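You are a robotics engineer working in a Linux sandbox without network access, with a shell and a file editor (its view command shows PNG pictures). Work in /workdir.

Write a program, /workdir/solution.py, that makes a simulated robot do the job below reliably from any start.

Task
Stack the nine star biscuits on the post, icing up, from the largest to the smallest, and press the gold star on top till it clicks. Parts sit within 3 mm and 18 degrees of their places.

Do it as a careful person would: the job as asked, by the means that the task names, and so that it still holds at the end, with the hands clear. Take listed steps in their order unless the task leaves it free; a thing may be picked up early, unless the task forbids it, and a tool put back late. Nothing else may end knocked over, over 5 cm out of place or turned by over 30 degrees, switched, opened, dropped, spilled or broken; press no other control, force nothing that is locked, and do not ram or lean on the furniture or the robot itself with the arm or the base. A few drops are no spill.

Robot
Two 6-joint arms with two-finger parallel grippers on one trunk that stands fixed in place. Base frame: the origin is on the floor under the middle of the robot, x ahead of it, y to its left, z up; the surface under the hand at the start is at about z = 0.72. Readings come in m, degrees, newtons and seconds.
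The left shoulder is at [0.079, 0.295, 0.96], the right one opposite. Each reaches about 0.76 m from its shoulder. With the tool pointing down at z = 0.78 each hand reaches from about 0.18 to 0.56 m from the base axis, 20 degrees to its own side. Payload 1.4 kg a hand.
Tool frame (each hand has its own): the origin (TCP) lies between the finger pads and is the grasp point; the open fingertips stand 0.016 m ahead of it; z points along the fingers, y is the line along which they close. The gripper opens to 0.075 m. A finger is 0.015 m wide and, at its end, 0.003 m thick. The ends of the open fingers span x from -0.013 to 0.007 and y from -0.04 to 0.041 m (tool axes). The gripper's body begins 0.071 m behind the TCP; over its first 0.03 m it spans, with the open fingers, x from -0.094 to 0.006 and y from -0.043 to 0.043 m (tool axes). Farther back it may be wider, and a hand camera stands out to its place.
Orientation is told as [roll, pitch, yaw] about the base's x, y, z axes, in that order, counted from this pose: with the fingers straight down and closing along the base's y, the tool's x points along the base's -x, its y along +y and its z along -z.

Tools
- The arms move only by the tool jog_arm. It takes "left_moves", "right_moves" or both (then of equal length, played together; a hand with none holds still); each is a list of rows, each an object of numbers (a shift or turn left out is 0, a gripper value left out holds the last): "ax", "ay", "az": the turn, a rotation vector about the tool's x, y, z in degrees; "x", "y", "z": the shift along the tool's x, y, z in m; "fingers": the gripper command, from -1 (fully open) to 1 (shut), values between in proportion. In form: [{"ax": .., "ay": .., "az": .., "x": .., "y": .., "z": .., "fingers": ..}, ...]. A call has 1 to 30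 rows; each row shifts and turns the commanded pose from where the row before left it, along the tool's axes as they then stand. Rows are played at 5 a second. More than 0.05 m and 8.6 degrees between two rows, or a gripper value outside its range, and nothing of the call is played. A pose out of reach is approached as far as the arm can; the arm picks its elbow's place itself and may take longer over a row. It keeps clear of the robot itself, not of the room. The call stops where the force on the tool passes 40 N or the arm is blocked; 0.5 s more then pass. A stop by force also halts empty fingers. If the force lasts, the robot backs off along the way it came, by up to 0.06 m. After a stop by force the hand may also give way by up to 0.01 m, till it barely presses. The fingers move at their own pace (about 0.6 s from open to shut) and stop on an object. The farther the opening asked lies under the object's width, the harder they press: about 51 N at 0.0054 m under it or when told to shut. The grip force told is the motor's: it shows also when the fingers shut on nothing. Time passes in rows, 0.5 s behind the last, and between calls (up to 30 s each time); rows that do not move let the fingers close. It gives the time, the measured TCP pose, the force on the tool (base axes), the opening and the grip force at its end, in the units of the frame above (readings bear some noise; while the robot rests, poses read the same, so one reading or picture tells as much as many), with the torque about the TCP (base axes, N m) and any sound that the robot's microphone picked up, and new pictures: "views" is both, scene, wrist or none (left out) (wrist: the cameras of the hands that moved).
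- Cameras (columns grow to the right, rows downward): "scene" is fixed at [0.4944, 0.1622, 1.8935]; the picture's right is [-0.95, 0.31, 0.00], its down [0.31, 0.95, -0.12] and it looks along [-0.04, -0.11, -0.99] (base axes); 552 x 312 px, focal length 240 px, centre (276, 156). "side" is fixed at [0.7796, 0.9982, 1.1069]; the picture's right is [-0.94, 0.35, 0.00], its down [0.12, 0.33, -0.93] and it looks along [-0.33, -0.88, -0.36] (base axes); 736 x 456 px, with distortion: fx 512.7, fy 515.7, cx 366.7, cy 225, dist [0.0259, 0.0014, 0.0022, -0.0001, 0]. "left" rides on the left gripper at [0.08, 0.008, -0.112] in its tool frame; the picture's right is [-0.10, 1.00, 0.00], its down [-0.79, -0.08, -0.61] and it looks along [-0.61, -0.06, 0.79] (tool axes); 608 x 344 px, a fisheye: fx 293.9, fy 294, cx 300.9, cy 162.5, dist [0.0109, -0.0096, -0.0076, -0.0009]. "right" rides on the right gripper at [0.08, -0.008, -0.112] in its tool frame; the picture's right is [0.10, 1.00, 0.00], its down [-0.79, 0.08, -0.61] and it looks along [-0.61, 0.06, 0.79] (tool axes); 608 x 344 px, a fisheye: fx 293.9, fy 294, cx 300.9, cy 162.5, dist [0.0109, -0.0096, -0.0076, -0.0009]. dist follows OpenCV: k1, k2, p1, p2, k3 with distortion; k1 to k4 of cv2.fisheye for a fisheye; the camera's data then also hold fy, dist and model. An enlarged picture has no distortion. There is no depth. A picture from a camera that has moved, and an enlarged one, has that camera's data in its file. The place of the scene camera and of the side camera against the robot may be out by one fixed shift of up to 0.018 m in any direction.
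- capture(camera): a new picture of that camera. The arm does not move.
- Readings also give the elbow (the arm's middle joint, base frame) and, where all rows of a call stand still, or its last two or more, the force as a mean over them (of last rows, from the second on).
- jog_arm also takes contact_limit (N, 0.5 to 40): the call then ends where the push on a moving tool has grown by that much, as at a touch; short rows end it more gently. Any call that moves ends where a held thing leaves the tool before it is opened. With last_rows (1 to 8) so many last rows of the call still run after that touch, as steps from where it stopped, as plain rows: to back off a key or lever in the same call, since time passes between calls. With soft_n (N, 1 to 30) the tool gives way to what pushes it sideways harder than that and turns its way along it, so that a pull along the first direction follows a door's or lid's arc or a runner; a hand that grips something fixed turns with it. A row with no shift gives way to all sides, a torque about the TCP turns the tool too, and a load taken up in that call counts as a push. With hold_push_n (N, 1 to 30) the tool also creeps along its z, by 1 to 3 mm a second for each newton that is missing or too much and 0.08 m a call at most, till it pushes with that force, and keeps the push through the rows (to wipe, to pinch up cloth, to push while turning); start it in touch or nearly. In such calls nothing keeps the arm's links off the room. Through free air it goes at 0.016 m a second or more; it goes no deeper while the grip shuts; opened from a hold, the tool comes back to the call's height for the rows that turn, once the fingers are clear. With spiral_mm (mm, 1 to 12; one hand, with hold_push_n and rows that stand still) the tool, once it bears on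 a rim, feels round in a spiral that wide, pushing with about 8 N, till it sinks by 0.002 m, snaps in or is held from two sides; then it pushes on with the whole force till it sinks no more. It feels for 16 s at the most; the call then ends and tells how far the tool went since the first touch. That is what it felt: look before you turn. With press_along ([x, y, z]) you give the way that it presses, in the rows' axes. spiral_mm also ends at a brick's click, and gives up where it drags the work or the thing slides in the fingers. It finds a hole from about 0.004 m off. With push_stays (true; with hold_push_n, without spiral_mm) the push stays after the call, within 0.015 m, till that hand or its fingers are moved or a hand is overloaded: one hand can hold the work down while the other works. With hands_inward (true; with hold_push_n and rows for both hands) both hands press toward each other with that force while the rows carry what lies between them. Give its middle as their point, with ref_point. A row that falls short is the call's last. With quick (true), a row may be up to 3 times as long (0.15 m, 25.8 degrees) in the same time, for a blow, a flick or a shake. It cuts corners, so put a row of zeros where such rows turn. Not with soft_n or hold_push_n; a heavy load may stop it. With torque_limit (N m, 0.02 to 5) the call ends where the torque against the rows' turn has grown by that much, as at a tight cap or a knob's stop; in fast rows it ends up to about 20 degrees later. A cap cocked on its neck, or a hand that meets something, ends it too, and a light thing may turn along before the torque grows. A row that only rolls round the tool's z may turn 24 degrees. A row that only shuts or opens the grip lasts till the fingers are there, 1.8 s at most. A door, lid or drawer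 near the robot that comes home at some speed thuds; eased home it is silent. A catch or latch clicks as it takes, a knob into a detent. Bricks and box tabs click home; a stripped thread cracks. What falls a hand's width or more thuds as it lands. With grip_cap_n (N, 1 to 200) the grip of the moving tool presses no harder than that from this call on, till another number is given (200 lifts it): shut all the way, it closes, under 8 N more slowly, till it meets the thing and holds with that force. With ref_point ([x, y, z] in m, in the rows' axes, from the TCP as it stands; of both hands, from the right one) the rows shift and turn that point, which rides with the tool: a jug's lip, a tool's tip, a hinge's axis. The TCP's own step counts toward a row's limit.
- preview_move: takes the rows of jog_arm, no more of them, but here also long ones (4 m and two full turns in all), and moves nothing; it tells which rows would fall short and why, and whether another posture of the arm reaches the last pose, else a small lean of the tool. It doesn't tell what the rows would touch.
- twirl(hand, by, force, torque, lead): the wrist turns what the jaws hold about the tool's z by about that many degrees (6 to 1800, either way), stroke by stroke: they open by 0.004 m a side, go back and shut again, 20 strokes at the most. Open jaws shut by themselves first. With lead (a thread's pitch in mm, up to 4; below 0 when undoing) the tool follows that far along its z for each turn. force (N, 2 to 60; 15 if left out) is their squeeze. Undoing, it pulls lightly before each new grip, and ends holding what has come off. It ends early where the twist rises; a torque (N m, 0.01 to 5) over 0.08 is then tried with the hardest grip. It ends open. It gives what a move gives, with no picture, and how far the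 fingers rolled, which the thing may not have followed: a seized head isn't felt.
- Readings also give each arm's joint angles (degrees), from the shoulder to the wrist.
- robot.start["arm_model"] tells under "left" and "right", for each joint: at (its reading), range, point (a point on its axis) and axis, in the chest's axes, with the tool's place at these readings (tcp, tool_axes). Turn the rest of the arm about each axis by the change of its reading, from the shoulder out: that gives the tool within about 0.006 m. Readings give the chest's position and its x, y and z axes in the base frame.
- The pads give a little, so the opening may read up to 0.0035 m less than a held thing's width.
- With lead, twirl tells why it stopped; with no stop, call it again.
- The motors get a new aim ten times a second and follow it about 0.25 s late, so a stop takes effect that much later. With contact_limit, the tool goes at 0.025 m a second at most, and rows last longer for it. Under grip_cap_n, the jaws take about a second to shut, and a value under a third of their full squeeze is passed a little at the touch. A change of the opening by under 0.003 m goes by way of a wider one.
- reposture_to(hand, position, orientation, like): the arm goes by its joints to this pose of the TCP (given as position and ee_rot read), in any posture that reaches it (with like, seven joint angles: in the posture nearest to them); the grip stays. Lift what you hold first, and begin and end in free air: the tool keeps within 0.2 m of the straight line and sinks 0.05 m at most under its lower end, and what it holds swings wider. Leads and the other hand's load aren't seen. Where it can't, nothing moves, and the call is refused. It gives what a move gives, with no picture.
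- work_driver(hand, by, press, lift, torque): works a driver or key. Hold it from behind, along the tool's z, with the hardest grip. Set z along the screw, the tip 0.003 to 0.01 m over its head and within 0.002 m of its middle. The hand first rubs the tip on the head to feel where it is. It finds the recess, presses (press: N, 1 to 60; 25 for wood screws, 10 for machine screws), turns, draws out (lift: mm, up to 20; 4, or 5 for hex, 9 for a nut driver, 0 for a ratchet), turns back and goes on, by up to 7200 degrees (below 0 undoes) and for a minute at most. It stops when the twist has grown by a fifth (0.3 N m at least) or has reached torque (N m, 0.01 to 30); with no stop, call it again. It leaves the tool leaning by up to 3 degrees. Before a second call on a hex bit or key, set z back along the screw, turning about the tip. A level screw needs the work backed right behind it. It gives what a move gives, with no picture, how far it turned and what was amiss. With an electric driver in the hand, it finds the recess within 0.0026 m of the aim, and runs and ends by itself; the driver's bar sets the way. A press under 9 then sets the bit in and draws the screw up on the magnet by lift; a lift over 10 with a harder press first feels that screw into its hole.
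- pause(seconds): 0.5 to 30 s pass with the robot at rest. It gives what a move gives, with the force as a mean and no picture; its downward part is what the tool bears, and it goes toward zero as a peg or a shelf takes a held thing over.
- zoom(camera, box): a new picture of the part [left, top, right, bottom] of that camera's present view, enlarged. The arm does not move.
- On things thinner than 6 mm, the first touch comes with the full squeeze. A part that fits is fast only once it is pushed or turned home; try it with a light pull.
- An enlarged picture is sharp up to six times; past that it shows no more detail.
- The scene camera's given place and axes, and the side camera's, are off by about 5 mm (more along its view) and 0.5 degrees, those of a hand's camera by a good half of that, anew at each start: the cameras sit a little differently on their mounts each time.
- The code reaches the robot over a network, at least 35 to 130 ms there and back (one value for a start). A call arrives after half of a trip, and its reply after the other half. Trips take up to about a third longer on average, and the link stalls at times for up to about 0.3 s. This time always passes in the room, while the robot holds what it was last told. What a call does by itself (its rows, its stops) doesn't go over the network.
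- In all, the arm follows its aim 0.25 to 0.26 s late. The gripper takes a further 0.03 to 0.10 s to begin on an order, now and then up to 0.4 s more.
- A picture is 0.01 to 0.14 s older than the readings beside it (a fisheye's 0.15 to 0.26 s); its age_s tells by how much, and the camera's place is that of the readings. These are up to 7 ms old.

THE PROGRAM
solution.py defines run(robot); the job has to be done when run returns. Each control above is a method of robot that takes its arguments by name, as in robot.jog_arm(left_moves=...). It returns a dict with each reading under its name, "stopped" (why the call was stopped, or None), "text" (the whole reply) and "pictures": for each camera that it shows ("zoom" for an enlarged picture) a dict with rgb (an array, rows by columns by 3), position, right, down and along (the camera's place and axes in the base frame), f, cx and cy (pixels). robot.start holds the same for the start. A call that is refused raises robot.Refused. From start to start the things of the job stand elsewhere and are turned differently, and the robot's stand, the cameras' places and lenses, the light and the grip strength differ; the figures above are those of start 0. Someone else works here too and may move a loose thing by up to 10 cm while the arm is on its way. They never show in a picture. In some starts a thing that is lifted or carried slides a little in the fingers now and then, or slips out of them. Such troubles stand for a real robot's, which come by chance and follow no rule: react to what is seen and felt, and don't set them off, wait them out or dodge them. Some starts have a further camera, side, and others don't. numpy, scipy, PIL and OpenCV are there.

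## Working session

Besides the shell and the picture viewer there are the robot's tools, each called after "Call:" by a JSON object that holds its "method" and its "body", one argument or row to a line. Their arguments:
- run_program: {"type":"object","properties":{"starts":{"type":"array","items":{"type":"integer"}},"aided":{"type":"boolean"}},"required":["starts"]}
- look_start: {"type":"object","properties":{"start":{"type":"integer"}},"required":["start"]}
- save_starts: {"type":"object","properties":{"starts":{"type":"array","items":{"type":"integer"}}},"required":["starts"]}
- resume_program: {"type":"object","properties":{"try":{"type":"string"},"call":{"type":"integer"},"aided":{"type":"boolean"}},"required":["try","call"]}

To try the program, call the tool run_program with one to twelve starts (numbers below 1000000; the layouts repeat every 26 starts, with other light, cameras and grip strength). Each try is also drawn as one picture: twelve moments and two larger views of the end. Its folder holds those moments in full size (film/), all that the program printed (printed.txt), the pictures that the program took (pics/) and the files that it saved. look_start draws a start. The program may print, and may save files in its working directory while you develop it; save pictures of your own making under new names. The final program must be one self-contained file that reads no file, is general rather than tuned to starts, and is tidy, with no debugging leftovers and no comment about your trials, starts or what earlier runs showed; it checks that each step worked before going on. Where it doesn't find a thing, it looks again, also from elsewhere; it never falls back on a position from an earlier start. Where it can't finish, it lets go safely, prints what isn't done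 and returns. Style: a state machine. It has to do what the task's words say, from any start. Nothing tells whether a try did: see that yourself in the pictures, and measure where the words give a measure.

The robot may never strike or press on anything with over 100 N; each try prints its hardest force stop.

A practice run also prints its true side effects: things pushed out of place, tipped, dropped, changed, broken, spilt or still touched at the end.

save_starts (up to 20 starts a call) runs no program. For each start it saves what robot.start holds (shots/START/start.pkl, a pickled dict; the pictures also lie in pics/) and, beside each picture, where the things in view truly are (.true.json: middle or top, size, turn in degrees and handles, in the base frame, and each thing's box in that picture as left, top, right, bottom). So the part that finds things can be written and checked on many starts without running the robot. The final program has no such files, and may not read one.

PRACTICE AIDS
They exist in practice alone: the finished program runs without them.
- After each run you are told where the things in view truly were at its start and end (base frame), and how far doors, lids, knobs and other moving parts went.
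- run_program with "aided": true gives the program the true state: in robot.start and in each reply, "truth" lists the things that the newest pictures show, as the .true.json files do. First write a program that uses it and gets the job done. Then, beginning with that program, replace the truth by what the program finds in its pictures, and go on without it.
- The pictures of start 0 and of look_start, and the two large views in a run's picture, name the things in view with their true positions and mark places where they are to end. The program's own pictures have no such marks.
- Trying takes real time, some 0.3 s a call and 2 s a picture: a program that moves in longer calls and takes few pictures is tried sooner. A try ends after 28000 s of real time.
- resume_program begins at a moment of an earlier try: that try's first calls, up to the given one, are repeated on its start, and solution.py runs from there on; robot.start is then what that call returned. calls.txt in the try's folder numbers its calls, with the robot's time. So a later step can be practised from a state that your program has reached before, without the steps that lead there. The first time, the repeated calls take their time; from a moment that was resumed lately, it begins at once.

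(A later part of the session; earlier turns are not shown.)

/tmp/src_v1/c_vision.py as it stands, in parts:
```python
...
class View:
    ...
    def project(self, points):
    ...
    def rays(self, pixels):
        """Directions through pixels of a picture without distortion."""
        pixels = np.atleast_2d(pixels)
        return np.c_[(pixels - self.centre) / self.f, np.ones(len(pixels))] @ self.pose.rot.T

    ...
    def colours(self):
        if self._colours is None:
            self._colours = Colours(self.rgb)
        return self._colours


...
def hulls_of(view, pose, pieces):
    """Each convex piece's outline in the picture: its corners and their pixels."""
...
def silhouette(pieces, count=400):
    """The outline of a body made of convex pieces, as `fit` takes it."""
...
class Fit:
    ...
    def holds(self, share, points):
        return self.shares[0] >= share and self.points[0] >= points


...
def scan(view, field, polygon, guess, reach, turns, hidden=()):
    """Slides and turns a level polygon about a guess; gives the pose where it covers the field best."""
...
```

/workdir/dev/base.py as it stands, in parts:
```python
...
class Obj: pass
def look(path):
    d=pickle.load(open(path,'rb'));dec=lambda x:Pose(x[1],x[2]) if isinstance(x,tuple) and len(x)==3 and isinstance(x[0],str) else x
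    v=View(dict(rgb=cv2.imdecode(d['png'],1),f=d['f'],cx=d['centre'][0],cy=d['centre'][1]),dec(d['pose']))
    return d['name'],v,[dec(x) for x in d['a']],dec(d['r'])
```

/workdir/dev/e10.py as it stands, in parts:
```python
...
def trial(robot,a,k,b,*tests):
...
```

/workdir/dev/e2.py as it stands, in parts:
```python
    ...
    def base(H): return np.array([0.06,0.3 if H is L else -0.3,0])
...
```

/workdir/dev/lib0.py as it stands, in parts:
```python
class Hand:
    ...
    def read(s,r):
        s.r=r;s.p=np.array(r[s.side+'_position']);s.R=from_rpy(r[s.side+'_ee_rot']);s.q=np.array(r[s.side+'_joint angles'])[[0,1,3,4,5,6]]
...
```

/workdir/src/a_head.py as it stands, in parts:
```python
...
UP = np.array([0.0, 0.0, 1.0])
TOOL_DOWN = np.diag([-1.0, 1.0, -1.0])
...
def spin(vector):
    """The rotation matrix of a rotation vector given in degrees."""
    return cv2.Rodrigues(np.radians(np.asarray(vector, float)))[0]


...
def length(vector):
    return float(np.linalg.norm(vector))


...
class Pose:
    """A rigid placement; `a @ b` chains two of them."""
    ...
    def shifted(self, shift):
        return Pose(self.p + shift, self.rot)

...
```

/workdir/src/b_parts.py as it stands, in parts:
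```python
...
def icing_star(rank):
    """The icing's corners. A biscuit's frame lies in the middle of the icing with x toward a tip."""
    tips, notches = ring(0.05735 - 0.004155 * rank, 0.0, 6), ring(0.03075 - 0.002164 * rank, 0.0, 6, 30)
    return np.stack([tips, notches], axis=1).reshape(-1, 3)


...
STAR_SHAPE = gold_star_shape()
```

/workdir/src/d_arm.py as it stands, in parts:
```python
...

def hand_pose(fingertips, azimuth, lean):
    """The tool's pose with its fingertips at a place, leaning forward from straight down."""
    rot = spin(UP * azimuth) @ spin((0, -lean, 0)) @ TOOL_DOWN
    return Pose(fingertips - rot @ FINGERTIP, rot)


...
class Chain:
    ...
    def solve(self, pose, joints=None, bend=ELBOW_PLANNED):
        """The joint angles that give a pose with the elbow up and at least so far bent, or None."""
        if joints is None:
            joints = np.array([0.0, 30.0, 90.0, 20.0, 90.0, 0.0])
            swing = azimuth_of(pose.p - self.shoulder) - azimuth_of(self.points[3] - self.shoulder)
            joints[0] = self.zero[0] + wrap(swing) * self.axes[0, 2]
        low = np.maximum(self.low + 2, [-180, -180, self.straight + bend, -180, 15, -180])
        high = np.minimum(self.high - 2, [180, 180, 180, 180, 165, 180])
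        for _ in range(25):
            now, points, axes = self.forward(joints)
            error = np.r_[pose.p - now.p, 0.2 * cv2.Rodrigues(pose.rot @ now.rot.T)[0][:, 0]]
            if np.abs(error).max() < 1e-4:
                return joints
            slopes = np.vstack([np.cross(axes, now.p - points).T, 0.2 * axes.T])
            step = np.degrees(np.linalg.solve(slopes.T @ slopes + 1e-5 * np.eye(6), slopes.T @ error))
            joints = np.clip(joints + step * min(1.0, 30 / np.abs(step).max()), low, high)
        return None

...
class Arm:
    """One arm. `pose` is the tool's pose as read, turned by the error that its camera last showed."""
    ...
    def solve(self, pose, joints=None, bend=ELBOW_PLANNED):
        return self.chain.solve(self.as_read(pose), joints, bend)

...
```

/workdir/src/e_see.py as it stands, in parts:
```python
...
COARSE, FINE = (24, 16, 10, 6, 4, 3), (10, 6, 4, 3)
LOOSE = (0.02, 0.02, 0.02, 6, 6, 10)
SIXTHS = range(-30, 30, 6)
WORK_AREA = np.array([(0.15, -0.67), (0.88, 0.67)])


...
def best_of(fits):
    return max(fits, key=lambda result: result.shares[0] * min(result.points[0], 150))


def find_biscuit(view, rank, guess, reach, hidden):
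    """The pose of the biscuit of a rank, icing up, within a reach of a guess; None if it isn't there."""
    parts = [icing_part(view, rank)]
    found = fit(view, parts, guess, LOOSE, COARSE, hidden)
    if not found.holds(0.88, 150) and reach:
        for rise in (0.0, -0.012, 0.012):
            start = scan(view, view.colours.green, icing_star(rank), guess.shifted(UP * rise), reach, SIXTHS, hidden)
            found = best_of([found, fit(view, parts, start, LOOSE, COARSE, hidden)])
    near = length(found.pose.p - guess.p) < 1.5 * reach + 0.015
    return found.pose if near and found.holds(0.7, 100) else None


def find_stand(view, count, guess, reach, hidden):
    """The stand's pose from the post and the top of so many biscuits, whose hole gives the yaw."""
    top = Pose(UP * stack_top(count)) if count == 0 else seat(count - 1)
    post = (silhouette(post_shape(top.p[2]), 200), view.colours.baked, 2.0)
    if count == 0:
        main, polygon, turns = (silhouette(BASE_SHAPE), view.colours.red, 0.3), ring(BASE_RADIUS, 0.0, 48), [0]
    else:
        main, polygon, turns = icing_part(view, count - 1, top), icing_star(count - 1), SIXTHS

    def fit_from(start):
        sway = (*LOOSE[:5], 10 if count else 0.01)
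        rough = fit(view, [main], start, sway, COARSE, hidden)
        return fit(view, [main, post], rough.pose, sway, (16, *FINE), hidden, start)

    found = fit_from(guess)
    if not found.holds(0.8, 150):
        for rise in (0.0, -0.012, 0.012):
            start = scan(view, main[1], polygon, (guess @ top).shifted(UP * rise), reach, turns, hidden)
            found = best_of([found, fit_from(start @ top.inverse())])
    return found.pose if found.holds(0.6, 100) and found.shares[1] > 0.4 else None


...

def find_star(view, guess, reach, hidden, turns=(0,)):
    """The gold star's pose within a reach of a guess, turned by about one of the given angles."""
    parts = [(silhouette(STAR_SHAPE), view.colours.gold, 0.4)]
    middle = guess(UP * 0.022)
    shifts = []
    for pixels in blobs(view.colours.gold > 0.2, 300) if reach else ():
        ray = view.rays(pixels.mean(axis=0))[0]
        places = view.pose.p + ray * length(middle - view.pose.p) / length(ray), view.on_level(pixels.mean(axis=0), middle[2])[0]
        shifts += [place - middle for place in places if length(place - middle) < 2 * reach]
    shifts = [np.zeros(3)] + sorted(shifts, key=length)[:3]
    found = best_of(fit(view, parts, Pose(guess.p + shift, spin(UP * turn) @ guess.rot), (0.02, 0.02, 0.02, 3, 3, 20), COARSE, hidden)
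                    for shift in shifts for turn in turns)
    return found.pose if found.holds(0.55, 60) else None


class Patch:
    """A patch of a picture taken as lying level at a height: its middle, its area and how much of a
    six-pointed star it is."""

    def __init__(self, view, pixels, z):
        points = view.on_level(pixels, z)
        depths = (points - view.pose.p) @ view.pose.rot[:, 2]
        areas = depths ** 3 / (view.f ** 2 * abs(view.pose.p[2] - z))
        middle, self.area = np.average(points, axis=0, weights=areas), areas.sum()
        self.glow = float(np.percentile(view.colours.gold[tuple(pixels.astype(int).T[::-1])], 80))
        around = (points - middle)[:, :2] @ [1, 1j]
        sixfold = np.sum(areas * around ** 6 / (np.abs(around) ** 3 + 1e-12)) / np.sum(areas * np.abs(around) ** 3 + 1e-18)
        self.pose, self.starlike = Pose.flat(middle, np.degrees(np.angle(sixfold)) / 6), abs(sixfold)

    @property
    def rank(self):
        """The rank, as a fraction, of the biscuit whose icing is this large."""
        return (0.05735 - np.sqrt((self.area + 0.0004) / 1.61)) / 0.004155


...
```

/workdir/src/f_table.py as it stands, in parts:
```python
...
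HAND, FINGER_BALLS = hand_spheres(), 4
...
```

View /tmp/m2.png

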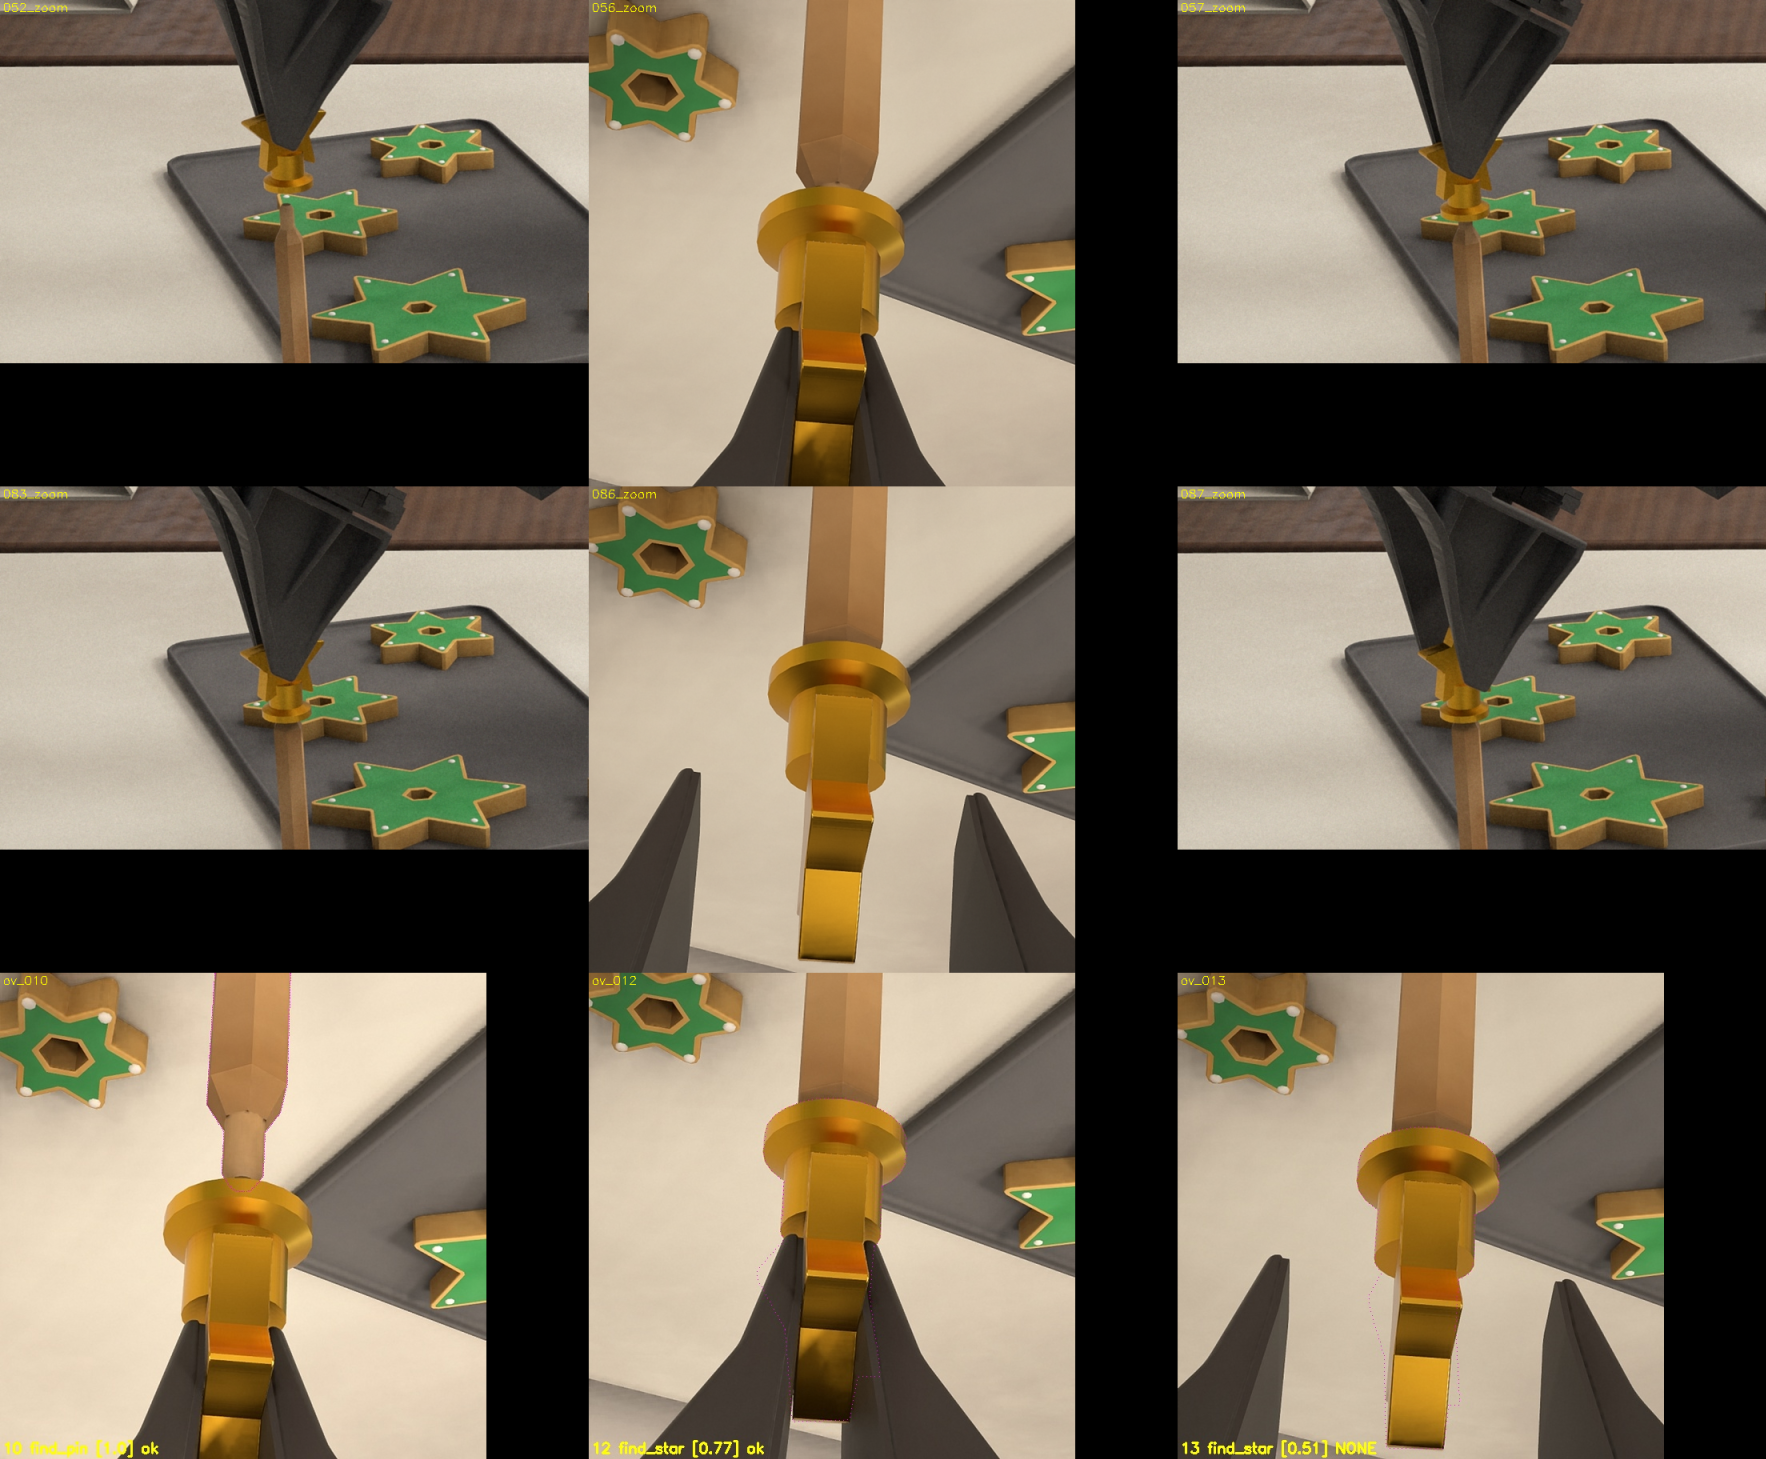

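```bash
cd /workdir; python3 - <<'E'
def sub(f,a,b,n=1):
    s=open(f).read();assert s.count(a)>=1,(f,a);open(f,'w').write(s.replace(a,b) if n==0 else s.replace(a,b,n))
f='src/c_vision.py'
s=open(f).read().rstrip('\n')+'''


def sweep(view, field, pieces, guess, reach):
    """Slides a body across the line of sight, at a few distances; gives the pose where it covers the field best."""
    shrink = 4
    span = int(view.f * reach / length(guess.p - view.pose.p) / shrink)
    level = cv2.resize(np.sign(field), None, fx=1 / shrink, fy=1 / shrink, interpolation=cv2.INTER_AREA)
    trials = []
    for scale in (0.8, 0.9, 1.0, 1.12, 1.25):
        pose = Pose(view.pose.p + scale * (guess.p - view.pose.p), guess.rot)
        inside = np.zeros_like(level)
        for _, corners in hulls_of(view, pose, pieces):
            cv2.fillConvexPoly(inside, np.round(corners / shrink).astype(np.int32), 1.0)
        pattern = 2 * inside - cv2.dilate(inside, np.ones((9, 9)))
        _, score, _, place = cv2.minMaxLoc(cv2.matchTemplate(np.pad(level, span), pattern, cv2.TM_CCORR))
        ray = view.rays(view.project(pose.p) + shrink * (np.array(place) - span))[0]
        trials.append((score / (np.abs(pattern).sum() + 1), Pose(view.pose.p + ray * length(pose.p - view.pose.p) / length(ray), guess.rot)))
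    return max(trials, key=lambda trial: trial[0])[1]
'''
open(f,'w').write(s+'\n')
f='src/e_see.py';s=open(f).read()
a=s.index('def find_star');b=s.index('class Patch')
s=s[:a]+'''def find_star(view, guess, reach, hidden, turns=(0,), turn_sway=20):
    """The gold star's pose within a reach of a guess, turned by about one of the given angles."""
    gold = view.colours.gold
    guesses = [Pose(guess.p, spin(UP * turn) @ guess.rot) for turn in turns]
    starts = guesses + [sweep(view, gold, STAR_SHAPE, guess, reach) for guess in guesses if reach]
    found = best_of(fit(view, [(silhouette(STAR_SHAPE), gold, 0.4)], start, (0.02, 0.02, 0.02, 3, 3, turn_sway), COARSE, hidden)
                    for start in starts)
    return found.pose if found.holds(0.55, 60) else None


'''+s[b:]
s=s.replace('''    if not found.holds(0.88, 150) and reach:
        for rise in (0.0, -0.012, 0.012):
            start = scan(view, view.colours.green, icing_star(rank), guess.shifted(UP * rise), reach, SIXTHS, hidden)
''','''    for rise in RISES:
        if reach and not found.holds(0.88, 150):
            start = scan(view, view.colours.green, icing_star(rank), guess.shifted(UP * rise), reach, SIXTHS, hidden)
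''').replace('''    if not found.holds(0.8, 150):
        for rise in (0.0, -0.012, 0.012):
''','''    for rise in RISES:
        if not found.holds(0.8, 150):
''').replace('SIXTHS = range(-30, 30, 6)\n','SIXTHS = range(-30, 30, 6)\nRISES = (0.0, 0.012, -0.012, 0.024, 0.034, -0.024)\n')
open(f,'w').write(s)
f='src/d_arm.py'
sub(f,'''def hand_pose(fingertips, azimuth, lean):
    """The tool's pose with its fingertips at a place, leaning forward from straight down."""
    rot = spin(UP * azimuth) @ spin((0, -lean, 0)) @ TOOL_DOWN
''','''def hand_pose(fingertips, azimuth, lean, roll=0.0):
    """The tool's pose with its fingertips at a place, leaning forward from straight down and rolled about its fingers."""
    rot = spin(UP * azimuth) @ spin((0, -lean, 0)) @ TOOL_DOWN @ spin(UP * roll)
''')
sub(f,'''            joints = np.clip(joints + step * min(1.0, 30 / np.abs(step).max()), low, high)
''','''            joints, last = np.clip(joints + step * min(1.0, 30 / np.abs(step).max()), low, high), joints
            if np.abs(joints - last).max() < 0.1 * min(np.abs(step).max(), 10):
                break
''')
E
cat > /tmp/d2.py <<'E'
exec(open('/workdir/dev/base.py').read())
_f=fit
def fit(*a,**k):
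    r=_f(*a,**k);L.append(r);return r
for p in sorted(glob.glob('runs/02[02]_*/look_*.pkl')):
    n,v,a,r=look(p)
    if n=='find_star' or (n=='find_biscuit' and r is None and a[2]):
        L=[];t=time.time();r2=globals()[n](v,*a);b=best_of(L)
        print(p,n,r is not None,r2 is not None,round(b.shares[0],2),b.points[0],r2 and (r2.p-a[0 if n=='find_star' else 1].p)*1000,r2 and round(r2.yaw),round(time.time()-t,1))
r=Obj();r.start=start(0);a=Arm(r,'right');print(a.mount.p*1000)
for roll in (0,-30,30,-45,45,-60,60,-75):
    out=[]
    for lean in (54,57,60,63,66,69):
        P=hand_pose(np.array([0,0,0.010]),0,lean,roll);h=P(HAND[:,:3])[:,2]-HAND[:,3]
        best=max(d for d in np.arange(0.66,0.8,0.001) if a.solve(hand_pose(np.array([a.chain.shoulder[0]+d,a.chain.shoulder[1],0.73]),0,lean,roll)) is not None)
        out.append(f'L{lean}: {best:.3f} f{h[:4].min()*1000:.0f} b{h[4:31].min()*1000:.0f} c{h[31:].min()*1000:.0f}')
    print(roll,' | '.join(out))
E
python3 /tmp/d2.py
```

```text
runs/020_start1/look_002.pkl find_star False True 0.87 234.0 [18.5  7.5  1.5] 13 0.9
runs/020_start1/look_005.pkl find_star False True 0.86 237.0 [18.5  8.5  1.3] 12 0.7
runs/020_start7/look_002.pkl find_star True True 0.99 222.0 [-0.9 12.4  2.2] 72 0.9
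runs/020_start7/look_003.pkl find_star True True 0.97 202.0 [-5.8 -3.2 -0.1] 72 0.2
runs/020_start7/look_004.pkl find_star True True 0.96 209.0 [-1.1  2.3  0.5] 72 0.1
runs/020_start7/look_007.pkl find_star True True 0.99 221.0 [1.1 7.8 2.3] 71 1.4
runs/020_start7/look_008.pkl find_star True True 0.97 201.0 [-6.1 -1.9 -0.3] 71 0.3
runs/020_start7/look_009.pkl find_star True True 0.96 208.0 [-1.2  1.7  0.5] 71 0.2
runs/022_start0/look_002.pkl find_star True True 0.91 210.0 [17.8 -2.6  7.7] 89 0.9
runs/022_start0/look_003.pkl find_star True True 0.99 211.0 [ 3.5 -2.  -0.8] 89 0.4
runs/022_start0/look_004.pkl find_star True True 0.92 209.0 [ 1.3 -1.1  0.8] 89 0.2
runs/022_start1/look_002.pkl find_star False True 0.7 181.0 [11.7 13.2  1.3] 14 1.5
runs/022_start1/look_005.pkl find_star False True 0.76 199.0 [11.6 12.7  1.3] 13 1.0
runs/022_start21/look_002.pkl find_star True True 0.81 175.0 [11.8 -2.7 15.8] 164 0.6
runs/022_start21/look_003.pkl find_star True True 0.69 164.0 [-1.4  3.8  0.1] 166 0.1
runs/022_start21/look_004.pkl find_star True True 0.72 189.0 [ 1.2 -0.8 -1.2] 164 0.1
runs/022_start21/look_005.pkl find_star True True 0.9 101.0 [3.8 2.7 1.3] 52 0.1
runs/022_start21/look_007.pkl find_star True True 0.97 102.0 [-1.1 -0.8  0.9] 53 0.1
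runs/022_start21/look_009.pkl find_star True True 0.9 95.0 [ 0.1  0.  -0.1] 52 0.1
runs/022_start21/look_011.pkl find_star True True 0.82 86.0 [-0.  0.  0.] 53 0.1
runs/022_start21/look_012.pkl find_star True True 0.77 88.0 [ 0.   0.  -0.1] 52 0.1
runs/022_start21/look_013.pkl find_star False False 0.51 109.0 None None 0.1
runs/022_start21/look_020.pkl find_biscuit False False 0.13 39.0 None None 0.2
runs/022_start21/look_043.pkl find_biscuit False True 0.96 347.0 [-2.2 20.  22.7] 1 0.2
runs/022_start21/look_044.pkl find_biscuit False True 0.99 357.0 [ 6.1 12.3 20.5] -4 0.1
[  80.3   -8.7 -111.4]
0 L54: 0.702 f17 b58 c15 | L57: 0.711 f16 b55 c7 | L60: 0.720 f16 b52 c-0 | L63: 0.727 f15 b48 c-8 | L66: 0.734 f15 b45 c-16 | L69: 0.739 f14 b41 c-24
-30 L54: 0.705 f16 b45 c20 | L57: 0.714 f16 b42 c12 | L60: 0.722 f15 b38 c5 | L63: 0.729 f15 b34 c-3 | L66: 0.735 f14 b30 c-11 | L69: 0.740 f13 b26 c-18
30 L54: 0.705 f16 b45 c20 | L57: 0.714 f16 b42 c12 | L60: 0.722 f15 b38 c5 | L63: 0.729 f15 b34 c-3 | L66: 0.735 f14 b30 c-11 | L69: 0.740 f13 b26 c-18
-45 L54: 0.709 f15 b38 c28 | L57: 0.717 f15 b34 c21 | L60: 0.724 f14 b30 c13 | L63: 0.731 f14 b26 c6 | L66: 0.736 f13 b22 c-2 | L69: 0.741 f12 b17 c-9
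45 L54: 0.709 f15 b38 c28 | L57: 0.717 f15 b34 c21 | L60: 0.724 f14 b30 c13 | L63: 0.731 f14 b26 c6 | L66: 0.736 f13 b22 c-2 | L69: 0.741 f12 b17 c-9
-60 L54: 0.714 f14 b31 c39 | L57: 0.721 f14 b27 c32 | L60: 0.728 f13 b22 c25 | L63: 0.733 f12 b18 c18 | L66: 0.738 f12 b14 c11 | L69: 0.742 f11 b9 c4
60 L54: 0.714 f14 b31 c39 | L57: 0.721 f14 b27 c32 | L60: 0.728 f13 b22 c25 | L63: 0.733 f12 b18 c18 | L66: 0.738 f12 b14 c11 | L69: 0.742 f11 b9 c4
-75 L54: 0.719 f13 b24 c53 | L57: 0.726 f12 b20 c46 | L60: 0.732 f12 b15 c40 | L63: 0.736 f11 b11 c33 | L66: 0.740 f10 b6 c27 | L69: 0.743 f9 b2 c20
```

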